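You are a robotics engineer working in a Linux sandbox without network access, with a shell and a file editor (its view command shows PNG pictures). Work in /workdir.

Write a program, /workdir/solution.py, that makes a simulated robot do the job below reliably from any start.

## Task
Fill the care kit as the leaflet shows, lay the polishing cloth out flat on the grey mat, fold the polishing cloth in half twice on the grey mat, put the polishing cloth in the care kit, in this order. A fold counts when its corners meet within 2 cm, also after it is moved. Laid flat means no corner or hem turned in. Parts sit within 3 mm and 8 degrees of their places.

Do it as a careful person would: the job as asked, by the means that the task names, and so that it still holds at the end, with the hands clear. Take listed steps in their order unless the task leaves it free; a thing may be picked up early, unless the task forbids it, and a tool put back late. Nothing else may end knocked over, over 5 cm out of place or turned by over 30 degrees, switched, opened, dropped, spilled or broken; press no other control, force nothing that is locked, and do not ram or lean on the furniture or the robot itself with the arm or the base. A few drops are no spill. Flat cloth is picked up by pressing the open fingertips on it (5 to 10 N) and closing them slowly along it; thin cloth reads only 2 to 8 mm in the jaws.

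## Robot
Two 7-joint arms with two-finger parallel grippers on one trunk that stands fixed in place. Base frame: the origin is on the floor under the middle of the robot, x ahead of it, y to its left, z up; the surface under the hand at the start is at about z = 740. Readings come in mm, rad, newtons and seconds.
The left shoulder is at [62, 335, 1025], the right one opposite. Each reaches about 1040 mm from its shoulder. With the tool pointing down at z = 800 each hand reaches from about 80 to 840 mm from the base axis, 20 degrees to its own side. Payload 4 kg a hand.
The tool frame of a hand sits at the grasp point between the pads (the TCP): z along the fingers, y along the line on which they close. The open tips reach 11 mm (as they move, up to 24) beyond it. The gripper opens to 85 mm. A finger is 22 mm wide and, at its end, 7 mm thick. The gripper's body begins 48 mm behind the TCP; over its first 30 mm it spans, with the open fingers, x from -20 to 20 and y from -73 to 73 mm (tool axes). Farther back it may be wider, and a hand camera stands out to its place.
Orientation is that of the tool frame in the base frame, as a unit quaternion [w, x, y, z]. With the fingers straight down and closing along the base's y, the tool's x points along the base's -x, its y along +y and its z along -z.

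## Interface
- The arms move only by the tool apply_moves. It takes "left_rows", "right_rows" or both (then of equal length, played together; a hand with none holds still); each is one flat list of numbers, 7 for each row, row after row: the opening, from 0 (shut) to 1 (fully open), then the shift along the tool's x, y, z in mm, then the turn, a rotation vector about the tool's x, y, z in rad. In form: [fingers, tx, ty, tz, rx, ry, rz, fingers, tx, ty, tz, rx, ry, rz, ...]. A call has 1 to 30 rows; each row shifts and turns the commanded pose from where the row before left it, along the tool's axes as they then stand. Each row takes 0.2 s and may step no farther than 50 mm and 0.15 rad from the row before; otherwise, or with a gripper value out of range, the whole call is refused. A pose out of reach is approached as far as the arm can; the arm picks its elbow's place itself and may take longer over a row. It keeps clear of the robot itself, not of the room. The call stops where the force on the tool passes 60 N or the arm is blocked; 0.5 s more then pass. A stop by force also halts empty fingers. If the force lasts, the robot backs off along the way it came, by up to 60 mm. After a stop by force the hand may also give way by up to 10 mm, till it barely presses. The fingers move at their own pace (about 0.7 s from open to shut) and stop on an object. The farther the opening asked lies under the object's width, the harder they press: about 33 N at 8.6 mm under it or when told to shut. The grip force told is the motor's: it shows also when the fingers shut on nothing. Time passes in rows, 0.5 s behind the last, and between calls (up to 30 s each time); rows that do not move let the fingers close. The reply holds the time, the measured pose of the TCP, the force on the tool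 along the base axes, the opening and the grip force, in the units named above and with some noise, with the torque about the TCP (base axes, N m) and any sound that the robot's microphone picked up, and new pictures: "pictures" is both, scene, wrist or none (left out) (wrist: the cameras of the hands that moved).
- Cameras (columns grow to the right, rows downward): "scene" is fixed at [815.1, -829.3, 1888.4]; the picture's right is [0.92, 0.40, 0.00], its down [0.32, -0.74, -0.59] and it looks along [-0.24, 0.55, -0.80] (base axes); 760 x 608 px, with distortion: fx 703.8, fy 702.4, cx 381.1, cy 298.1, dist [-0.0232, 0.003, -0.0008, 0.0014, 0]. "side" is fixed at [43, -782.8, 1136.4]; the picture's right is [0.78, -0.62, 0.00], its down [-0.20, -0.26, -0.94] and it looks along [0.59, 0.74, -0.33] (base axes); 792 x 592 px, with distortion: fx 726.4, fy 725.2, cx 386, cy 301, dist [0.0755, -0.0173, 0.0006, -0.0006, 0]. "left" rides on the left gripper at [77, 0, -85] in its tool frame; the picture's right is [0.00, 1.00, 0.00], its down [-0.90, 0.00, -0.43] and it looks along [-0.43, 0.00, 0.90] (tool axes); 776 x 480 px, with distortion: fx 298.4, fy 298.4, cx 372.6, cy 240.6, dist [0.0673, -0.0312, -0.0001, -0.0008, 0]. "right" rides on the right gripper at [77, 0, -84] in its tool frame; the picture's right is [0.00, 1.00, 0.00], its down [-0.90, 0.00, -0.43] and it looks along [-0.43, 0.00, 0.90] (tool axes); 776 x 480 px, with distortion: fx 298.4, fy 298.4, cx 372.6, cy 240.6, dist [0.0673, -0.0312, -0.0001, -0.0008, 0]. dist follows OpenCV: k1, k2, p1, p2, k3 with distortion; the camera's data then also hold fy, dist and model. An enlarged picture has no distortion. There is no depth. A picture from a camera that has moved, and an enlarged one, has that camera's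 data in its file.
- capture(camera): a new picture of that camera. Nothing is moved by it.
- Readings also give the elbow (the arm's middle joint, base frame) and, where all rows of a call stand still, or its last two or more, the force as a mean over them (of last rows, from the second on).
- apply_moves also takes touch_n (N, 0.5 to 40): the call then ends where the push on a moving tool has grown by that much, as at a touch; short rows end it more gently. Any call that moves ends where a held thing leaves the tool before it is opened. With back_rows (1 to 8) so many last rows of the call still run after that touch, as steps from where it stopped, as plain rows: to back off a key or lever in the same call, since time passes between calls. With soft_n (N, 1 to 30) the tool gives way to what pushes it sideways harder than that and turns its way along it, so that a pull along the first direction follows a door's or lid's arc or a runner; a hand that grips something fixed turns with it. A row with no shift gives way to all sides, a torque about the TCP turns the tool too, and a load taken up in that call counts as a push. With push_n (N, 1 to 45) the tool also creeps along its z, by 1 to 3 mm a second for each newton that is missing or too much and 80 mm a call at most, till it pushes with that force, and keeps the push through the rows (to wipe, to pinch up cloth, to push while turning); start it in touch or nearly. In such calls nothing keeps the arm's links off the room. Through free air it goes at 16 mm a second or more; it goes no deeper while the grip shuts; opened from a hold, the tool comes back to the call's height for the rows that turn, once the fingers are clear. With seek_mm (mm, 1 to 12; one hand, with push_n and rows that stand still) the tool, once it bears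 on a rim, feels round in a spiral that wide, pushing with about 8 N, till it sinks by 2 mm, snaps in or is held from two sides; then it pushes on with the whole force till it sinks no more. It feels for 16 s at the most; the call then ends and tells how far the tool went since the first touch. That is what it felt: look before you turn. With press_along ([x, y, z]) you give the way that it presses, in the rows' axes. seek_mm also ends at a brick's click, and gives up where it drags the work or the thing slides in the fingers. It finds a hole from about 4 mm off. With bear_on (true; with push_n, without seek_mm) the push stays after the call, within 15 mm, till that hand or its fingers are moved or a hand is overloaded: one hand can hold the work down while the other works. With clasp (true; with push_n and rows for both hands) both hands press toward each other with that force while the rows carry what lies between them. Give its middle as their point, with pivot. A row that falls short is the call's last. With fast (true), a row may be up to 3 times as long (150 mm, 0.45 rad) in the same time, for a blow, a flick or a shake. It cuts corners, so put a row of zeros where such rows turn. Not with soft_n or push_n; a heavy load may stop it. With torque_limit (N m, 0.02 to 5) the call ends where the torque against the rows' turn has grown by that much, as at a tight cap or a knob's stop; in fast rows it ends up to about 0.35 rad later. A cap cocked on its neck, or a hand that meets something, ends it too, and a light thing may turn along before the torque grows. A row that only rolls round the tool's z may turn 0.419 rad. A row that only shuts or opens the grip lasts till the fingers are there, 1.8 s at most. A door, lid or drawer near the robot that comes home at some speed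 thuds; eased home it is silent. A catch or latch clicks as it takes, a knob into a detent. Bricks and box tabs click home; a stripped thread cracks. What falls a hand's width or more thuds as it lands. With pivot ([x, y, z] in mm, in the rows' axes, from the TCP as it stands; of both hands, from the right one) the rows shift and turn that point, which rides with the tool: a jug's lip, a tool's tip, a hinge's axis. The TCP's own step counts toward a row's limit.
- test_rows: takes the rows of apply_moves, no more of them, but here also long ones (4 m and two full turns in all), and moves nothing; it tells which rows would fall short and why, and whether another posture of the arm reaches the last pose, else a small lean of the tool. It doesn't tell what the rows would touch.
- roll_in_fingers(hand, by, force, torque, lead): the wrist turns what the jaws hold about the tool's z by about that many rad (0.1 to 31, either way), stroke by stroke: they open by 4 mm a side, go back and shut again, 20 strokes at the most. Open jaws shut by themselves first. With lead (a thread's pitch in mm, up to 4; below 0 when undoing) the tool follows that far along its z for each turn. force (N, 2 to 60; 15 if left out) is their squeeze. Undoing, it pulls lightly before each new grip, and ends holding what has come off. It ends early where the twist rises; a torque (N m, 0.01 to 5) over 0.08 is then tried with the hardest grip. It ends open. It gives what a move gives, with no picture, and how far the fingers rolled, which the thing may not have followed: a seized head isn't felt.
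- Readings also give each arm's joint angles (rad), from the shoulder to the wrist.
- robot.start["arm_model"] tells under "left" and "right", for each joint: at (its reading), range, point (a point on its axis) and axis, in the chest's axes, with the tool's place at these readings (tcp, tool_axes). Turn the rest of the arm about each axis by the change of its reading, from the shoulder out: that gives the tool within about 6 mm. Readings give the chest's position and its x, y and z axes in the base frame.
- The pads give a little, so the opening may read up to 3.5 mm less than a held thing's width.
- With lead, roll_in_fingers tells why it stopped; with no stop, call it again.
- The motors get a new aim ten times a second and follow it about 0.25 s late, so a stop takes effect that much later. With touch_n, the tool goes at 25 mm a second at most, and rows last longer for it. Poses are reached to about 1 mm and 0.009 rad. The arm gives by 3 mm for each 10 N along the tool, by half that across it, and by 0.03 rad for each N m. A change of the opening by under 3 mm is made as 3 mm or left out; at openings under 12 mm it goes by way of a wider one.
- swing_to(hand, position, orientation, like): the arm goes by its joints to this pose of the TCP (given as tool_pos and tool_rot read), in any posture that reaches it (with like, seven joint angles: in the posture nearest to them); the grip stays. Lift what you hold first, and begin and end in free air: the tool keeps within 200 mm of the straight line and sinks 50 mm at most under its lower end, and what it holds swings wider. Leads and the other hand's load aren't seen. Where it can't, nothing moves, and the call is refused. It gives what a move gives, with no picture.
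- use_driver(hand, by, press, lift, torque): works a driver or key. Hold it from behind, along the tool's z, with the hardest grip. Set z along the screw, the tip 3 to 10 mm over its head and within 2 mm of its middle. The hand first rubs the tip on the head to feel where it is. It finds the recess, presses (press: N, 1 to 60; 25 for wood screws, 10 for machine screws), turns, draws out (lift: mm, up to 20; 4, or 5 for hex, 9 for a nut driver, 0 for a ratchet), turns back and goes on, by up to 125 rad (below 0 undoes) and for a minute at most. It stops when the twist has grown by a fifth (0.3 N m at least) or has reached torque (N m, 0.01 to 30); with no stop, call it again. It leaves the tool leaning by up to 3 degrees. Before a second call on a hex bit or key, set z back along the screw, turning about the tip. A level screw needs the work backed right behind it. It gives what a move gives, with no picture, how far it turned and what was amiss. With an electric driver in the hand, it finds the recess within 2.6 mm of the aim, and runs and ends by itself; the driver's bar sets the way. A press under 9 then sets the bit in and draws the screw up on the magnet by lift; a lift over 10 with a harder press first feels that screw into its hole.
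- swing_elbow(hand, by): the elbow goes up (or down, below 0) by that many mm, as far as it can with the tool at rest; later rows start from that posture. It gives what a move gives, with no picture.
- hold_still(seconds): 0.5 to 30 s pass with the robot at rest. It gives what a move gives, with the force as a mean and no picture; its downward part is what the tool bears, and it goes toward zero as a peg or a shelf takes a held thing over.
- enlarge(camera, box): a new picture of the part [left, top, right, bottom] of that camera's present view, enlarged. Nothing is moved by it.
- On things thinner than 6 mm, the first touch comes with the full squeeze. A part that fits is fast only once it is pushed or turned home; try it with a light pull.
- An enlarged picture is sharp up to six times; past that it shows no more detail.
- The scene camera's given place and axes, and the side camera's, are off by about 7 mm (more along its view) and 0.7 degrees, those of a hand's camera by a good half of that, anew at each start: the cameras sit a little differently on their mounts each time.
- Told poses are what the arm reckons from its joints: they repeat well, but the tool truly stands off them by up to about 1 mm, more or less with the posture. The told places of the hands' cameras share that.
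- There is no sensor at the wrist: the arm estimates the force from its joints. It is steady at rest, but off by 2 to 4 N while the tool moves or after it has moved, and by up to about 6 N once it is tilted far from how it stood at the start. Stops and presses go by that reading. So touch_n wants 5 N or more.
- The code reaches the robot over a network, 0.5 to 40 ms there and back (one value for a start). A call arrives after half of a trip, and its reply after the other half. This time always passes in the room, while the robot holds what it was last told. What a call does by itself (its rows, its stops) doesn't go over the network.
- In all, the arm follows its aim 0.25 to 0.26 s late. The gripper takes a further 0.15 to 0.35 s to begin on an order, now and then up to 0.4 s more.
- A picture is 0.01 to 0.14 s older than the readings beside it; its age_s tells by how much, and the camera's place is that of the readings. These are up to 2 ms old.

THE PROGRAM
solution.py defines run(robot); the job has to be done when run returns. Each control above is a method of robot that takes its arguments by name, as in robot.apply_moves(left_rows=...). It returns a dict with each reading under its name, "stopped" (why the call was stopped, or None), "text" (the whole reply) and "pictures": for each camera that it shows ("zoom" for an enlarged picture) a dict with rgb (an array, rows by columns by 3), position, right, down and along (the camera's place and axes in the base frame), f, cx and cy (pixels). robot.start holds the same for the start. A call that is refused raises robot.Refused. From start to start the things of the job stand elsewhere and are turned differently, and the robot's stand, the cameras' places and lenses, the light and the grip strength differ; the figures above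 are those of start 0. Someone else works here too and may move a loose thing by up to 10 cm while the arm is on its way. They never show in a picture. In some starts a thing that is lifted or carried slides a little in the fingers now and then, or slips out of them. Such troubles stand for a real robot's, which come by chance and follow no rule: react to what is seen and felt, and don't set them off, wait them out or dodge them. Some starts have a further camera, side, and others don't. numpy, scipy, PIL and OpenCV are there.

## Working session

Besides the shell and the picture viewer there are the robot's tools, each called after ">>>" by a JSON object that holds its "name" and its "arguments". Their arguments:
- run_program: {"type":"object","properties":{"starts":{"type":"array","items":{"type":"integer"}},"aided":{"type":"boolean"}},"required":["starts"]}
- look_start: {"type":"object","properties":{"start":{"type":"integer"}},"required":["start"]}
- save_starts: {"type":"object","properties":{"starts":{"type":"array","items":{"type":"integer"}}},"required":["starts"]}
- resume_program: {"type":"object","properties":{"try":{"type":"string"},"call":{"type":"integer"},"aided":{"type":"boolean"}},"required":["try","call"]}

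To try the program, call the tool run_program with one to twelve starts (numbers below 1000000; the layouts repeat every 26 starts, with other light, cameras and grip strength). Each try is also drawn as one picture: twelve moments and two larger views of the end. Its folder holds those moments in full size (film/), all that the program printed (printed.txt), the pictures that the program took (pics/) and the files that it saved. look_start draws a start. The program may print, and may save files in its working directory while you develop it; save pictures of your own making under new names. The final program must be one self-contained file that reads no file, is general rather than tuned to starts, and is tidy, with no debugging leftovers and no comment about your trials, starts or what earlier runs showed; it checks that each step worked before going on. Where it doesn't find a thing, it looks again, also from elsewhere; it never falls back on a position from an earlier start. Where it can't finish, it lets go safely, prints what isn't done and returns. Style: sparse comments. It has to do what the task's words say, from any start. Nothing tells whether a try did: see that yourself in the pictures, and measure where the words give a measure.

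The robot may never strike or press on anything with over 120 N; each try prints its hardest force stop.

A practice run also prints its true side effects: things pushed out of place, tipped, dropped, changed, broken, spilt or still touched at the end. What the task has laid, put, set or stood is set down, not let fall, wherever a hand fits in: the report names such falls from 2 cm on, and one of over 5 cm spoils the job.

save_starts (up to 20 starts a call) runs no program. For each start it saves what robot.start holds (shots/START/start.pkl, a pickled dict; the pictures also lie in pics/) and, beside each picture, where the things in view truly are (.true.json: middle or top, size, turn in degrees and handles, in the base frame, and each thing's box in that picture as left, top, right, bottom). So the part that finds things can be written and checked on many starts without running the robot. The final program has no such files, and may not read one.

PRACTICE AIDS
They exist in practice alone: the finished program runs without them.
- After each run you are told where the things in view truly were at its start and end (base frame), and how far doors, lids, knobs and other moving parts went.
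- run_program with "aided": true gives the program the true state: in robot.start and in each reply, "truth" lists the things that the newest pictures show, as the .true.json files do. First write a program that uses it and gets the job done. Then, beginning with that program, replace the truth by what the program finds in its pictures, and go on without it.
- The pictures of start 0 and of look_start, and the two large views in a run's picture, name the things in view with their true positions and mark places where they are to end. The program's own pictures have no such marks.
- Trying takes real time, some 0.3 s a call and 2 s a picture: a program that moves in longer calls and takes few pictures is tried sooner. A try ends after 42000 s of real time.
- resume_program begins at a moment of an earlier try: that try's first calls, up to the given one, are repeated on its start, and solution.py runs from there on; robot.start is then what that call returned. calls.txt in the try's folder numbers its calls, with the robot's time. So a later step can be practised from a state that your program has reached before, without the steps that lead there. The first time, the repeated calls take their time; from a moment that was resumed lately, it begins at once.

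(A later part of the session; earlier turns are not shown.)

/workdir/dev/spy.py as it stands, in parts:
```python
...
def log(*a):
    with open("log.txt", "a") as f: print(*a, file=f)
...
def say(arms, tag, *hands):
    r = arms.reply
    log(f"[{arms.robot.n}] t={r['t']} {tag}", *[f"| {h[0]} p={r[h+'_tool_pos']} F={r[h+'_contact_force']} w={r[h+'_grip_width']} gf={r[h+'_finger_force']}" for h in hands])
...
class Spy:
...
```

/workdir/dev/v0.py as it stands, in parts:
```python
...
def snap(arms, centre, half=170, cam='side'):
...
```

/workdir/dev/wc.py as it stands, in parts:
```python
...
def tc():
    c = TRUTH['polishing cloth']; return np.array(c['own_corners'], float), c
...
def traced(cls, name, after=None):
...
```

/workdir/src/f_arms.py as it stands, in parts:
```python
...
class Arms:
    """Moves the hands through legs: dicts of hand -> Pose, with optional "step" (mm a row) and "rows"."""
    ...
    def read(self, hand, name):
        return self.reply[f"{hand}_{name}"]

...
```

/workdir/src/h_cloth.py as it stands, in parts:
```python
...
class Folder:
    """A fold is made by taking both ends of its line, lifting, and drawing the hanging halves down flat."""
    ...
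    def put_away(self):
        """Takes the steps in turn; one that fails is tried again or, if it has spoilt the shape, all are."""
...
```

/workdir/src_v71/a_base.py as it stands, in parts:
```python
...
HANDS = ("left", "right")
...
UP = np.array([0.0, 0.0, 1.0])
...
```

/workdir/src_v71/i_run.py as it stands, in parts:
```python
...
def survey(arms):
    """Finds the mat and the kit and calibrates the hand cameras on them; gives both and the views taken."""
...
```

```bash
cd /workdir; sed -i 's/min(frame.yaw, 6), lean, roll, width)/np.interp(mat.x, (665, 715), (6, -2)), lean, roll, width)/' src/h_cloth.py
cat > dev/w6.py <<'E'
class Enough(Exception): pass
V = {}
_reached = Folder.reached
def reached(self, stage, cloth):
    r = _reached(self, stage, cloth)
    if stage: log('   reached', stage, bool(r))
    if not r and (stage > 1 and stage > self.stage and stage != 3 or self.arms.reply['t'] > LIMIT) or stage and self.arms.reply['t'] > LIMIT + 30: raise Enough()
    return r or stage == 3 and stage > self.stage
Folder.reached = reached
def put_down(self):
    log('   MISHAP'); raise Enough()
Folder.put_down = put_down
_go = Arms.go
def go(self, *a, **k):
    try: return _go(self, *a, **k)
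    except Trouble as e: log('   MISHAP', repr(e)[:170]); raise
Arms.go = go
_note = Folder.note
def note(self, tag):
    _note(self, tag)
    if tag in ('under', 'shut', 'hang', 'free', 'ploughed'):
        p = self.arms.goal['right']; snap(self.arms, p.place + p.axes[:, 2] * 30 - UP * 50 * (tag == 'hang'), 130 if tag == 'hang' else 100)
        if tag in ('under', 'free'): self.arms.robot.capture(camera='right')
        log('      ', self.arms.read('right', 'joint angles'), [self.arms.read(h, 'contact_force') for h in HANDS])
Folder.note = note
for name in ('brush', 'trail', 'stroke', 'turn_sideways', 'turn_back'): traced(Folder, name)
LIMIT = 260
def run(robot):
    robot = Spy(robot); arms = Arms(robot); mat, kit, views = survey(arms); f = Folder(arms, mat, kit); log(V)
    try:
        f.put_away(); log('DONE', arms.reply['t'], tc()[0].tolist())
    except (Trouble, Enough) as e:
        log('TROUBLE', repr(e)); say(arms, 'trouble', *HANDS)
E
OMP_NUM_THREADS=1 timeout 550 python dev/t8.py 2>&1 | grep "reach\|Error" | head; dev/mk.sh dev/w6.py | grep -v "CELL\|HALF\|CORNER_"; cat dev/st.py
```

```text
   reach right 517 712 ['pinch', 'spread', 'flatten']
   reach left 508 712 ['pinch', 'spread', 'flatten']
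import sys,re,glob,numpy as np
F=[];S=[]
def rel(C): C=np.array(C,float)[:,:2]; return C
def mx(C): return max(np.linalg.norm(a-b) for a in C for b in C)
for run in sys.argv[1:]:
  for d in sorted(glob.glob(f'/workdir/runs/{run}_start*')):
    try: L=open(d+'/log.txt').read().split('\n')
    except: continue
    st=None; out={}; pin={}
    for l in L:
        for k in ('fold_once','fold_twice','stow','flatten'):
            if l.endswith(' '+k): st=k
        m=re.search(r'see A=.*T (\[\[.*\]\]) open',l)
        if m and st in ('fold_once','fold_twice','stow') and st not in out: out[st]=rel(eval(m[1]))
        m=re.search(r'pinch \d+ l=([\d.]+)/(\d+) r=([\d.]+)/(\d+)',l)
        if m and st not in pin: pin[st]=f"{m[1]}/{m[2]} {m[3]}/{m[4]}"
    if 'fold_twice' not in out: continue
    C=out['fold_twice']; s=f"{d[-12:]} f2[{pin['fold_twice']:>14}] {mx(C):3.0f} "+''.join(f"({a:3.0f},{b:3.0f})" for a,b in (C-C[3])[:3])
    if 'stow' in out:
        D=out['stow']; s+=f" | st[{pin['stow']:>14}] {mx(D):3.0f} "+''.join(f"({a:3.0f},{b:3.0f})" for a,b in (D-D[3])[:3])
        if mx(C)<30 and mx(D)<45: S.append((D-D[3]-C+C[3])[:3].ravel())
    if mx(C)<40: F.append((C-C[3])[:3].ravel())
    print(s)
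np.set_printoptions(precision=1,suppress=True)
print('fold2 mean',np.mean(F,0),'sd',np.std(F,0)); 
if S: print('stow change mean',np.mean(S,0),'sd',np.std(S,0))
```

>>> {"name": "run_program", "arguments": {"starts": [520,521,522,524,526,527,528,529,534,535,539,543], "aided": true}}

```text
start 520: the program ran to its end; ended at 194 s after 55 calls; force stops 0; side effects: ck cloth is still touched; picture: runs/079_start520/film.png
truly, at the start (base frame, mm): link tube middle [605.0, 358.0, 769.0], turned -48.0 degrees; cleaner bottle middle [671.0, 206.0, 776.0], turned 177.0 degrees; polish tin middle [589.0, 259.0, 754.0], turned 154.0 degrees; black loupe middle [766.0, 289.0, 757.0], turned -10.0 degrees; polishing cloth middle [627.0, -71.0, 748.0], its own corners [[506.0, -50.0, 741.0], [457.0, -130.0, 749.0], [724.0, -157.0, 741.0], [728.0, 84.0, 742.0]], 44% lying open; grey mat top [615.0, -60.0, 740.0], turned -90.0 degrees; care kit top [557.0, -382.0, 745.0], turned -90.0 degrees; care kit middle [595.0, -382.0, 753.0], turned -90.0 degrees
truly, at the end (base frame, mm): link tube middle [605.0, 358.0, 769.0], turned -48.0 degrees; cleaner bottle middle [671.0, 209.0, 776.0], turned 168.0 degrees; polish tin middle [589.0, 259.0, 754.0], turned 154.0 degrees; black loupe middle [766.0, 289.0, 757.0], turned -10.0 degrees; polishing cloth middle [582.0, -43.0, 745.0], its own corners [[654.0, -127.0, 741.0], [649.0, -116.0, 741.0], [626.0, -126.0, 747.0], [641.0, -126.0, 743.0]], 26% lying open; grey mat top [615.0, -60.0, 740.0], turned -90.0 degrees; care kit top [557.0, -382.0, 745.0], turned -90.0 degrees; care kit middle [595.0, -382.0, 753.0], turned -90.0 degrees; care kit leaflet middle [884.0, -69.0, 873.0], turned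 -89.0 degrees

start 521: the program ran to its end; ended at 194 s after 66 calls; force stops 0; side effects: none; picture: runs/079_start521/film.png
truly, at the start (base frame, mm): link tube middle [662.0, 289.0, 769.0], turned 45.0 degrees; cleaner bottle middle [741.0, 307.0, 776.0], turned 0.0 degrees; polish tin middle [769.0, 427.0, 754.0], turned 79.0 degrees; black loupe middle [667.0, 229.0, 757.0], turned 131.0 degrees; polishing cloth middle [711.0, -27.0, 748.0], its own corners [[600.0, 24.0, 741.0], [531.0, -37.0, 748.0], [783.0, -134.0, 741.0], [853.0, 94.0, 741.0]], 44% lying open; grey mat top [715.0, -10.0, 740.0], turned -90.0 degrees; care kit top [657.0, -332.0, 745.0], turned -90.0 degrees; care kit middle [695.0, -332.0, 753.0], turned -90.0 degrees
truly, at the end (base frame, mm): link tube middle [662.0, 289.0, 769.0], turned 45.0 degrees; cleaner bottle middle [741.0, 307.0, 776.0], turned 0.0 degrees; polish tin middle [769.0, 427.0, 754.0], turned 79.0 degrees; black loupe middle [667.0, 229.0, 757.0], turned 131.0 degrees; polishing cloth middle [655.0, -320.0, 748.0], its own corners [[733.0, -399.0, 746.0], [726.0, -396.0, 746.0], [712.0, -401.0, 752.0], [718.0, -393.0, 748.0]], 27% lying open; grey mat top [715.0, -10.0, 740.0], turned -90.0 degrees; care kit top [657.0, -332.0, 745.0], turned -90.0 degrees; care kit middle [695.0, -332.0, 753.0], turned -90.0 degrees; steel clamp nut middle [578.0, -694.0, 755.0], turned -90.0 degrees; tool rest middle [645.0, -716.0, 765.0], turned -90.0 degrees; clamp board middle [612.0, -716.0, 753.0], turned -90.0 degrees; brass bearing cap middle [718.0, -720.0, 752.0], turned -90.0 degrees; steel clamp nut middle [578.0, -738.0, 755.0], turned -90.0 degrees; brass bearing cap middle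 [718.0, -776.0, 752.0], turned -90.0 degrees; headstock middle [790.0, -748.0, 769.0], turned -90.0 degrees

start 522: the program ran to its end; ended at 210 s after 66 calls; force stops 0; side effects: none; picture: runs/079_start522/film.png
truly, at the start (base frame, mm): link tube middle [605.0, 343.0, 769.0], turned -121.0 degrees; cleaner bottle middle [522.0, 251.0, 776.0], turned -161.0 degrees; polish tin middle [660.0, 263.0, 754.0], turned 72.0 degrees; black loupe middle [743.0, 316.0, 757.0], turned -96.0 degrees; polishing cloth middle [665.0, 26.0, 748.0], its own corners [[545.0, 4.0, 741.0], [524.0, -84.0, 748.0], [785.0, -22.0, 741.0], [710.0, 206.0, 742.0]], 44% lying open; grey mat top [665.0, -10.0, 740.0], turned -90.0 degrees; care kit top [607.0, -332.0, 745.0], turned -90.0 degrees; care kit middle [645.0, -332.0, 753.0], turned -90.0 degrees
truly, at the end (base frame, mm): link tube middle [605.0, 343.0, 769.0], turned -121.0 degrees; cleaner bottle middle [522.0, 251.0, 776.0], turned -161.0 degrees; polish tin middle [660.0, 263.0, 754.0], turned 72.0 degrees; black loupe middle [743.0, 316.0, 757.0], turned -96.0 degrees; polishing cloth middle [612.0, -298.0, 757.0], its own corners [[680.0, -278.0, 748.0], [655.0, -376.0, 746.0], [646.0, -391.0, 746.0], [681.0, -301.0, 746.0]], 26% lying open; grey mat top [665.0, -10.0, 740.0], turned -90.0 degrees; care kit top [607.0, -332.0, 745.0], turned -90.0 degrees; care kit middle [645.0, -332.0, 753.0], turned -90.0 degrees; steel clamp nut middle [528.0, -694.0, 755.0], turned -90.0 degrees; tool rest middle [595.0, -716.0, 765.0], turned -90.0 degrees; clamp board middle [562.0, -716.0, 753.0], turned -90.0 degrees; brass bearing cap middle [668.0, -720.0, 752.0], turned -90.0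 degrees; steel clamp nut middle [528.0, -738.0, 755.0], turned -90.0 degrees; brass bearing cap middle [668.0, -776.0, 752.0], turned -90.0 degrees; headstock middle [740.0, -748.0, 769.0], turned -90.0 degrees

start 524: the program ran to its end; ended at 209 s after 72 calls; force stops 0; side effects: none; picture: runs/079_start524/film.png
truly, at the start (base frame, mm): link tube middle [554.0, 398.0, 769.0], turned 162.0 degrees; cleaner bottle middle [542.0, 258.0, 776.0], turned -160.0 degrees; polish tin middle [718.0, 300.0, 754.0], turned -124.0 degrees; black loupe middle [609.0, 278.0, 757.0], turned -77.0 degrees; polishing cloth middle [602.0, 53.0, 748.0], its own corners [[488.0, 96.0, 741.0], [424.0, 30.0, 749.0], [683.0, -49.0, 741.0], [736.0, 184.0, 742.0]], 45% lying open; grey mat top [615.0, 40.0, 740.0], turned -90.0 degrees; care kit top [557.0, -282.0, 745.0], turned -90.0 degrees; care kit middle [595.0, -282.0, 753.0], turned -90.0 degrees; care kit leaflet middle [915.0, -130.0, 873.0], turned -79.0 degrees
truly, at the end (base frame, mm): link tube middle [554.0, 398.0, 769.0], turned 162.0 degrees; cleaner bottle middle [542.0, 258.0, 776.0], turned -160.0 degrees; polish tin middle [718.0, 300.0, 754.0], turned -124.0 degrees; black loupe middle [609.0, 278.0, 757.0], turned -77.0 degrees; polishing cloth middle [561.0, -248.0, 757.0], its own corners [[636.0, -260.0, 751.0], [583.0, -333.0, 746.0], [587.0, -328.0, 748.0], [633.0, -253.0, 752.0]], 24% lying open; grey mat top [615.0, 40.0, 740.0], turned -90.0 degrees; care kit top [557.0, -282.0, 745.0], turned -90.0 degrees; care kit middle [595.0, -282.0, 753.0], turned -90.0 degrees; steel clamp nut middle [478.0, -644.0, 755.0], turned -90.0 degrees; tool rest middle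 [545.0, -666.0, 765.0], turned -90.0 degrees; clamp board middle [512.0, -666.0, 753.0], turned -90.0 degrees; brass bearing cap middle [618.0, -670.0, 752.0], turned -90.0 degrees; steel clamp nut middle [478.0, -688.0, 755.0], turned -90.0 degrees; brass bearing cap middle [618.0, -726.0, 752.0], turned -90.0 degrees; headstock middle [690.0, -698.0, 769.0], turned -90.0 degrees

start 526: the program ran to its end; ended at 192 s after 66 calls; force stops 0; side effects: none; picture: runs/079_start526/film.png
truly, at the start (base frame, mm): link tube middle [772.0, 351.0, 769.0], turned 83.0 degrees; cleaner bottle middle [702.0, 399.0, 776.0], turned -2.0 degrees; polish tin middle [556.0, 254.0, 754.0], turned -10.0 degrees; black loupe middle [458.0, 287.0, 757.0], turned -9.0 degrees; polishing cloth middle [657.0, 15.0, 747.0], its own corners [[539.0, -15.0, 741.0], [522.0, -104.0, 745.0], [780.0, -25.0, 741.0], [693.0, 198.0, 741.0]], 44% lying open; grey mat top [615.0, -10.0, 740.0], turned -90.0 degrees; care kit top [557.0, -332.0, 745.0], turned -90.0 degrees; care kit middle [595.0, -332.0, 753.0], turned -90.0 degrees
truly, at the end (base frame, mm): link tube middle [772.0, 351.0, 769.0], turned 83.0 degrees; cleaner bottle middle [702.0, 399.0, 776.0], turned -2.0 degrees; polish tin middle [556.0, 254.0, 754.0], turned -10.0 degrees; black loupe middle [458.0, 287.0, 757.0], turned -9.0 degrees; polishing cloth middle [576.0, -270.0, 758.0], its own corners [[668.0, -200.0, 741.0], [614.0, -383.0, 746.0], [631.0, -380.0, 748.0], [659.0, -184.0, 741.0]], 32% lying open; grey mat top [615.0, -10.0, 740.0], turned -90.0 degrees; care kit top [557.0, -332.0, 745.0], turned -90.0 degrees; care kit middle [595.0, -332.0, 753.0], turned -90.0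 degrees; steel clamp nut middle [478.0, -694.0, 755.0], turned -90.0 degrees; tool rest middle [545.0, -716.0, 765.0], turned -90.0 degrees; clamp board middle [512.0, -716.0, 753.0], turned -90.0 degrees; brass bearing cap middle [618.0, -720.0, 752.0], turned -90.0 degrees; steel clamp nut middle [478.0, -738.0, 755.0], turned -90.0 degrees; brass bearing cap middle [618.0, -776.0, 752.0], turned -90.0 degrees; headstock middle [690.0, -748.0, 769.0], turned -90.0 degrees

start 527: the program ran to its end; ended at 151 s after 48 calls; force stops 0; side effects: ck cloth is still touched; picture: runs/079_start527/film.png
truly, at the start (base frame, mm): link tube middle [719.0, 203.0, 769.0], turned 174.0 degrees; cleaner bottle middle [400.0, 178.0, 776.0], turned 180.0 degrees; polish tin middle [541.0, 337.0, 754.0], turned -51.0 degrees; black loupe middle [557.0, 218.0, 757.0], turned 67.0 degrees; polishing cloth middle [546.0, -59.0, 748.0], its own corners [[426.0, -30.0, 741.0], [374.0, -103.0, 742.0], [635.0, -151.0, 741.0], [660.0, 88.0, 742.0]], 44% lying open; grey mat top [565.0, -60.0, 740.0], turned -90.0 degrees; care kit top [507.0, -382.0, 745.0], turned -90.0 degrees; care kit middle [545.0, -382.0, 753.0], turned -90.0 degrees; care kit leaflet middle [848.0, -254.0, 873.0], turned -87.0 degrees
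truly, at the end (base frame, mm): link tube middle [719.0, 203.0, 769.0], turned 174.0 degrees; cleaner bottle middle [400.0, 178.0, 776.0], turned 180.0 degrees; polish tin middle [541.0, 337.0, 754.0], turned -51.0 degrees; black loupe middle [557.0, 218.0, 757.0], turned 67.0 degrees; polishing cloth middle [544.0, 20.0, 814.0], its own corners [[520.0, -27.0, 741.0], [544.0, -28.0, 741.0], [614.0, -11.0, 742.0], [609.0, -7.0, 740.0]], 12% lying open; grey mat top [565.0, -60.0, 740.0], turned -90.0 degrees; care kit top [507.0, -382.0, 745.0], turned -90.0 degrees; care kit middle [545.0, -382.0, 753.0], turned -90.0 degrees; care kit leaflet middle [848.0, -254.0, 873.0], turned -87.0 degrees

start 528: the program ran to its end; ended at 163 s after 48 calls; force stops 0; side effects: ck cloth is still touched; picture: runs/079_start528/film.png
truly, at the start (base frame, mm): link tube middle [545.0, 432.0, 769.0], turned 167.0 degrees; cleaner bottle middle [523.0, 307.0, 776.0], turned 12.0 degrees; polish tin middle [677.0, 376.0, 754.0], turned -81.0 degrees; black loupe middle [703.0, 288.0, 757.0], turned 141.0 degrees; polishing cloth middle [634.0, 41.0, 747.0], its own corners [[513.0, 56.0, 741.0], [465.0, -18.0, 743.0], [734.0, -42.0, 741.0], [734.0, 198.0, 742.0]], 44% lying open; grey mat top [665.0, 40.0, 740.0], turned -90.0 degrees; care kit top [607.0, -282.0, 745.0], turned -90.0 degrees; care kit middle [645.0, -282.0, 753.0], turned -90.0 degrees
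truly, at the end (base frame, mm): link tube middle [545.0, 432.0, 769.0], turned 167.0 degrees; cleaner bottle middle [523.0, 307.0, 776.0], turned 12.0 degrees; polish tin middle [677.0, 376.0, 754.0], turned -81.0 degrees; black loupe middle [703.0, 288.0, 757.0], turned 141.0 degrees; polishing cloth middle [647.0, 67.0, 817.0], its own corners [[588.0, 26.0, 741.0], [592.0, 27.0, 742.0], [714.0, 58.0, 741.0], [718.0, 54.0, 740.0]], 12% lying open; grey mat top [665.0, 40.0, 740.0], turned -90.0 degrees; care kit top [607.0, -282.0, 745.0], turned -90.0 degrees; care kit leaflet middle [921.0, 1.0, 873.0], turned -92.0 degrees; care kit middle [645.0, -282.0, 753.0], turned -90.0 degrees

start 529: the program ran to its end; ended at 208 s after 67 calls; force stops 0; side effects: none; picture: runs/079_start529/film.png
truly, at the start (base frame, mm): link tube middle [697.0, 231.0, 769.0], turned 101.0 degrees; cleaner bottle middle [735.0, 301.0, 776.0], turned 152.0 degrees; polish tin middle [883.0, 173.0, 754.0], turned -104.0 degrees; black loupe middle [496.0, 199.0, 757.0], turned 95.0 degrees; polishing cloth middle [605.0, -24.0, 748.0], its own corners [[499.0, 38.0, 741.0], [426.0, -19.0, 748.0], [665.0, -141.0, 741.0], [757.0, 84.0, 742.0]], 44% lying open; grey mat top [615.0, -60.0, 740.0], turned -90.0 degrees; care kit top [557.0, -382.0, 745.0], turned -90.0 degrees; care kit middle [595.0, -382.0, 753.0], turned -90.0 degrees; care kit leaflet middle [912.0, -196.0, 873.0], turned -91.0 degrees
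truly, at the end (base frame, mm): link tube middle [697.0, 231.0, 769.0], turned 101.0 degrees; cleaner bottle middle [735.0, 301.0, 776.0], turned 152.0 degrees; polish tin middle [883.0, 173.0, 754.0], turned -104.0 degrees; black loupe middle [496.0, 199.0, 757.0], turned 95.0 degrees; polishing cloth middle [558.0, -365.0, 749.0], its own corners [[640.0, -443.0, 746.0], [623.0, -443.0, 746.0], [602.0, -454.0, 747.0], [619.0, -441.0, 751.0]], 27% lying open; grey mat top [615.0, -60.0, 740.0], turned -90.0 degrees; care kit top [557.0, -382.0, 745.0], turned -90.0 degrees; care kit middle [595.0, -382.0, 753.0], turned -90.0 degrees; steel clamp nut middle [478.0, -744.0, 755.0], turned -90.0 degrees; tool rest middle [545.0, -766.0, 765.0], turned -90.0 degrees; clamp board middle [512.0, -766.0, 753.0], turned -90.0 degrees; brass bearing cap middle [618.0, -770.0, 752.0], turned -90.0 degrees; steel clamp nut middle [478.0, -788.0, 755.0], turned -90.0 degrees; brass bearing cap middle [618.0, -826.0, 752.0], turned -90.0 degrees; headstock middle [690.0, -798.0, 769.0], turned -90.0 degrees

start 534: the program ran to its end; ended at 152 s after 48 calls; force stops 0; side effects: ck cloth is still touched; picture: runs/079_start534/film.png
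truly, at the start (base frame, mm): link tube middle [388.0, 343.0, 769.0], turned 60.0 degrees; cleaner bottle middle [617.0, 380.0, 776.0], turned 22.0 degrees; polish tin middle [444.0, 495.0, 754.0], turned 142.0 degrees; black loupe middle [621.0, 303.0, 757.0], turned -77.0 degrees; polishing cloth middle [592.0, 107.0, 748.0], its own corners [[471.0, 107.0, 741.0], [433.0, 33.0, 742.0], [697.0, 27.0, 742.0], [673.0, 272.0, 743.0]], 44% lying open; grey mat top [565.0, 90.0, 740.0], turned -90.0 degrees; care kit top [507.0, -232.0, 745.0], turned -90.0 degrees; care kit middle [545.0, -232.0, 753.0], turned -90.0 degrees
truly, at the end (base frame, mm): link tube middle [388.0, 343.0, 769.0], turned 60.0 degrees; cleaner bottle middle [617.0, 380.0, 776.0], turned 22.0 degrees; polish tin middle [444.0, 495.0, 754.0], turned 142.0 degrees; black loupe middle [621.0, 303.0, 757.0], turned -77.0 degrees; polishing cloth middle [544.0, 119.0, 811.0], its own corners [[494.0, 95.0, 741.0], [500.0, 95.0, 742.0], [614.0, 86.0, 741.0], [612.0, 90.0, 740.0]], 12% lying open; grey mat top [565.0, 90.0, 740.0], turned -90.0 degrees; care kit top [507.0, -232.0, 745.0], turned -90.0 degrees; care kit middle [545.0, -232.0, 753.0], turned -90.0 degrees; care kit leaflet middle [842.0, -79.0, 873.0], turned -93.0 degrees

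start 535: the program ran to its end; ended at 201 s after 66 calls; force stops 0; side effects: none; picture: runs/079_start535/film.png
truly, at the start (base frame, mm): link tube middle [622.0, 295.0, 769.0], turned -102.0 degrees; cleaner bottle middle [617.0, 244.0, 776.0], turned 176.0 degrees; polish tin middle [752.0, 318.0, 754.0], turned -35.0 degrees; black loupe middle [493.0, 286.0, 757.0], turned -165.0 degrees; polishing cloth middle [561.0, 19.0, 748.0], its own corners [[441.0, 35.0, 741.0], [395.0, -40.0, 742.0], [659.0, -67.0, 741.0], [658.0, 176.0, 742.0]], 45% lying open; grey mat top [565.0, -10.0, 740.0], turned -90.0 degrees; care kit top [507.0, -332.0, 745.0], turned -90.0 degrees; care kit middle [545.0, -332.0, 753.0], turned -90.0 degrees; care kit leaflet middle [867.0, 13.0, 873.0], turned -76.0 degrees
truly, at the end (base frame, mm): link tube middle [622.0, 295.0, 769.0], turned -102.0 degrees; cleaner bottle middle [617.0, 244.0, 776.0], turned 176.0 degrees; polish tin middle [752.0, 318.0, 754.0], turned -35.0 degrees; black loupe middle [493.0, 286.0, 757.0], turned -165.0 degrees; polishing cloth middle [511.0, -313.0, 749.0], its own corners [[581.0, -405.0, 746.0], [561.0, -407.0, 747.0], [581.0, -381.0, 748.0], [590.0, -367.0, 748.0]], 29% lying open; grey mat top [565.0, -10.0, 740.0], turned -90.0 degrees; care kit top [507.0, -332.0, 745.0], turned -90.0 degrees; care kit middle [545.0, -332.0, 753.0], turned -90.0 degrees; steel clamp nut middle [428.0, -694.0, 755.0], turned -90.0 degrees; tool rest middle [495.0, -716.0, 765.0], turned -90.0 degrees; clamp board middle [462.0, -716.0, 753.0], turned -90.0 degrees; brass bearing cap middle [568.0, -720.0, 752.0], turned -90.0 degrees; steel clamp nut middle [428.0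, -738.0, 755.0], turned -90.0 degrees; brass bearing cap middle [568.0, -776.0, 752.0], turned -90.0 degrees; headstock middle [640.0, -748.0, 769.0], turned -90.0 degrees

start 539: the program ran to its end; ended at 126 s after 36 calls; force stops 0; side effects: ck cloth is still touched; picture: runs/079_start539/film.png
truly, at the start (base frame, mm): link tube middle [679.0, 487.0, 769.0], turned -84.0 degrees; cleaner bottle middle [479.0, 480.0, 776.0], turned 174.0 degrees; polish tin middle [703.0, 408.0, 754.0], turned 132.0 degrees; black loupe middle [498.0, 306.0, 757.0], turned 138.0 degrees; polishing cloth middle [687.0, 155.0, 747.0], its own corners [[565.0, 168.0, 741.0], [521.0, 91.0, 744.0], [788.0, 74.0, 741.0], [782.0, 315.0, 742.0]], 44% lying open; grey mat top [665.0, 90.0, 740.0], turned -90.0 degrees; care kit top [607.0, -232.0, 745.0], turned -90.0 degrees
truly, at the end (base frame, mm): link tube middle [679.0, 487.0, 769.0], turned -84.0 degrees; cleaner bottle middle [479.0, 480.0, 776.0], turned 174.0 degrees; polish tin middle [703.0, 408.0, 754.0], turned 132.0 degrees; black loupe middle [498.0, 306.0, 757.0], turned 138.0 degrees; polishing cloth middle [367.0, 256.0, 895.0], its own corners [[415.0, 183.0, 1037.0], [331.0, 327.0, 841.0], [357.0, 348.0, 735.0], [381.0, 242.0, 831.0]], 14% lying open; grey mat top [665.0, 90.0, 740.0], turned -90.0 degrees; care kit top [607.0, -232.0, 745.0], turned -90.0 degrees

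start 543: the program ran to its end; ended at 208 s after 67 calls; force stops 0; side effects: none; picture: runs/079_start543/film.png
truly, at the start (base frame, mm): link tube middle [739.0, 166.0, 769.0], turned -15.0 degrees; cleaner bottle middle [528.0, 210.0, 776.0], turned 36.0 degrees; polish tin middle [603.0, 198.0, 754.0], turned 135.0 degrees; black loupe middle [549.0, 289.0, 757.0], turned -171.0 degrees; polishing cloth middle [667.0, -43.0, 748.0], its own corners [[546.0, -23.0, 741.0], [499.0, -100.0, 741.0], [766.0, -126.0, 741.0], [766.0, 115.0, 742.0]], 45% lying open; grey mat top [615.0, -60.0, 740.0], turned -90.0 degrees; care kit top [557.0, -382.0, 745.0], turned -90.0 degrees; care kit middle [595.0, -382.0, 753.0], turned -90.0 degrees
truly, at the end (base frame, mm): link tube middle [739.0, 166.0, 769.0], turned -16.0 degrees; cleaner bottle middle [528.0, 210.0, 776.0], turned 36.0 degrees; polish tin middle [603.0, 198.0, 754.0], turned 135.0 degrees; black loupe middle [549.0, 289.0, 757.0], turned -171.0 degrees; polishing cloth middle [557.0, -368.0, 749.0], its own corners [[631.0, -450.0, 746.0], [619.0, -446.0, 746.0], [597.0, -443.0, 751.0], [621.0, -441.0, 748.0]], 27% lying open; grey mat top [615.0, -60.0, 740.0], turned -90.0 degrees; care kit top [557.0, -382.0, 745.0], turned -90.0 degrees; care kit middle [595.0, -382.0, 753.0], turned -90.0 degrees; steel clamp nut middle [478.0, -744.0, 755.0], turned -90.0 degrees; tool rest middle [545.0, -766.0, 765.0], turned -90.0 degrees; clamp board middle [512.0, -766.0, 753.0], turned -90.0 degrees; brass bearing cap middle [618.0, -770.0, 752.0], turned -90.0 degrees; steel clamp nut middle [478.0, -788.0, 755.0], turned -90.0 degrees; brass bearing cap middle [618.0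, -826.0, 752.0], turned -90.0 degrees; headstock middle [690.0, -798.0, 769.0], turned -90.0 degrees
```

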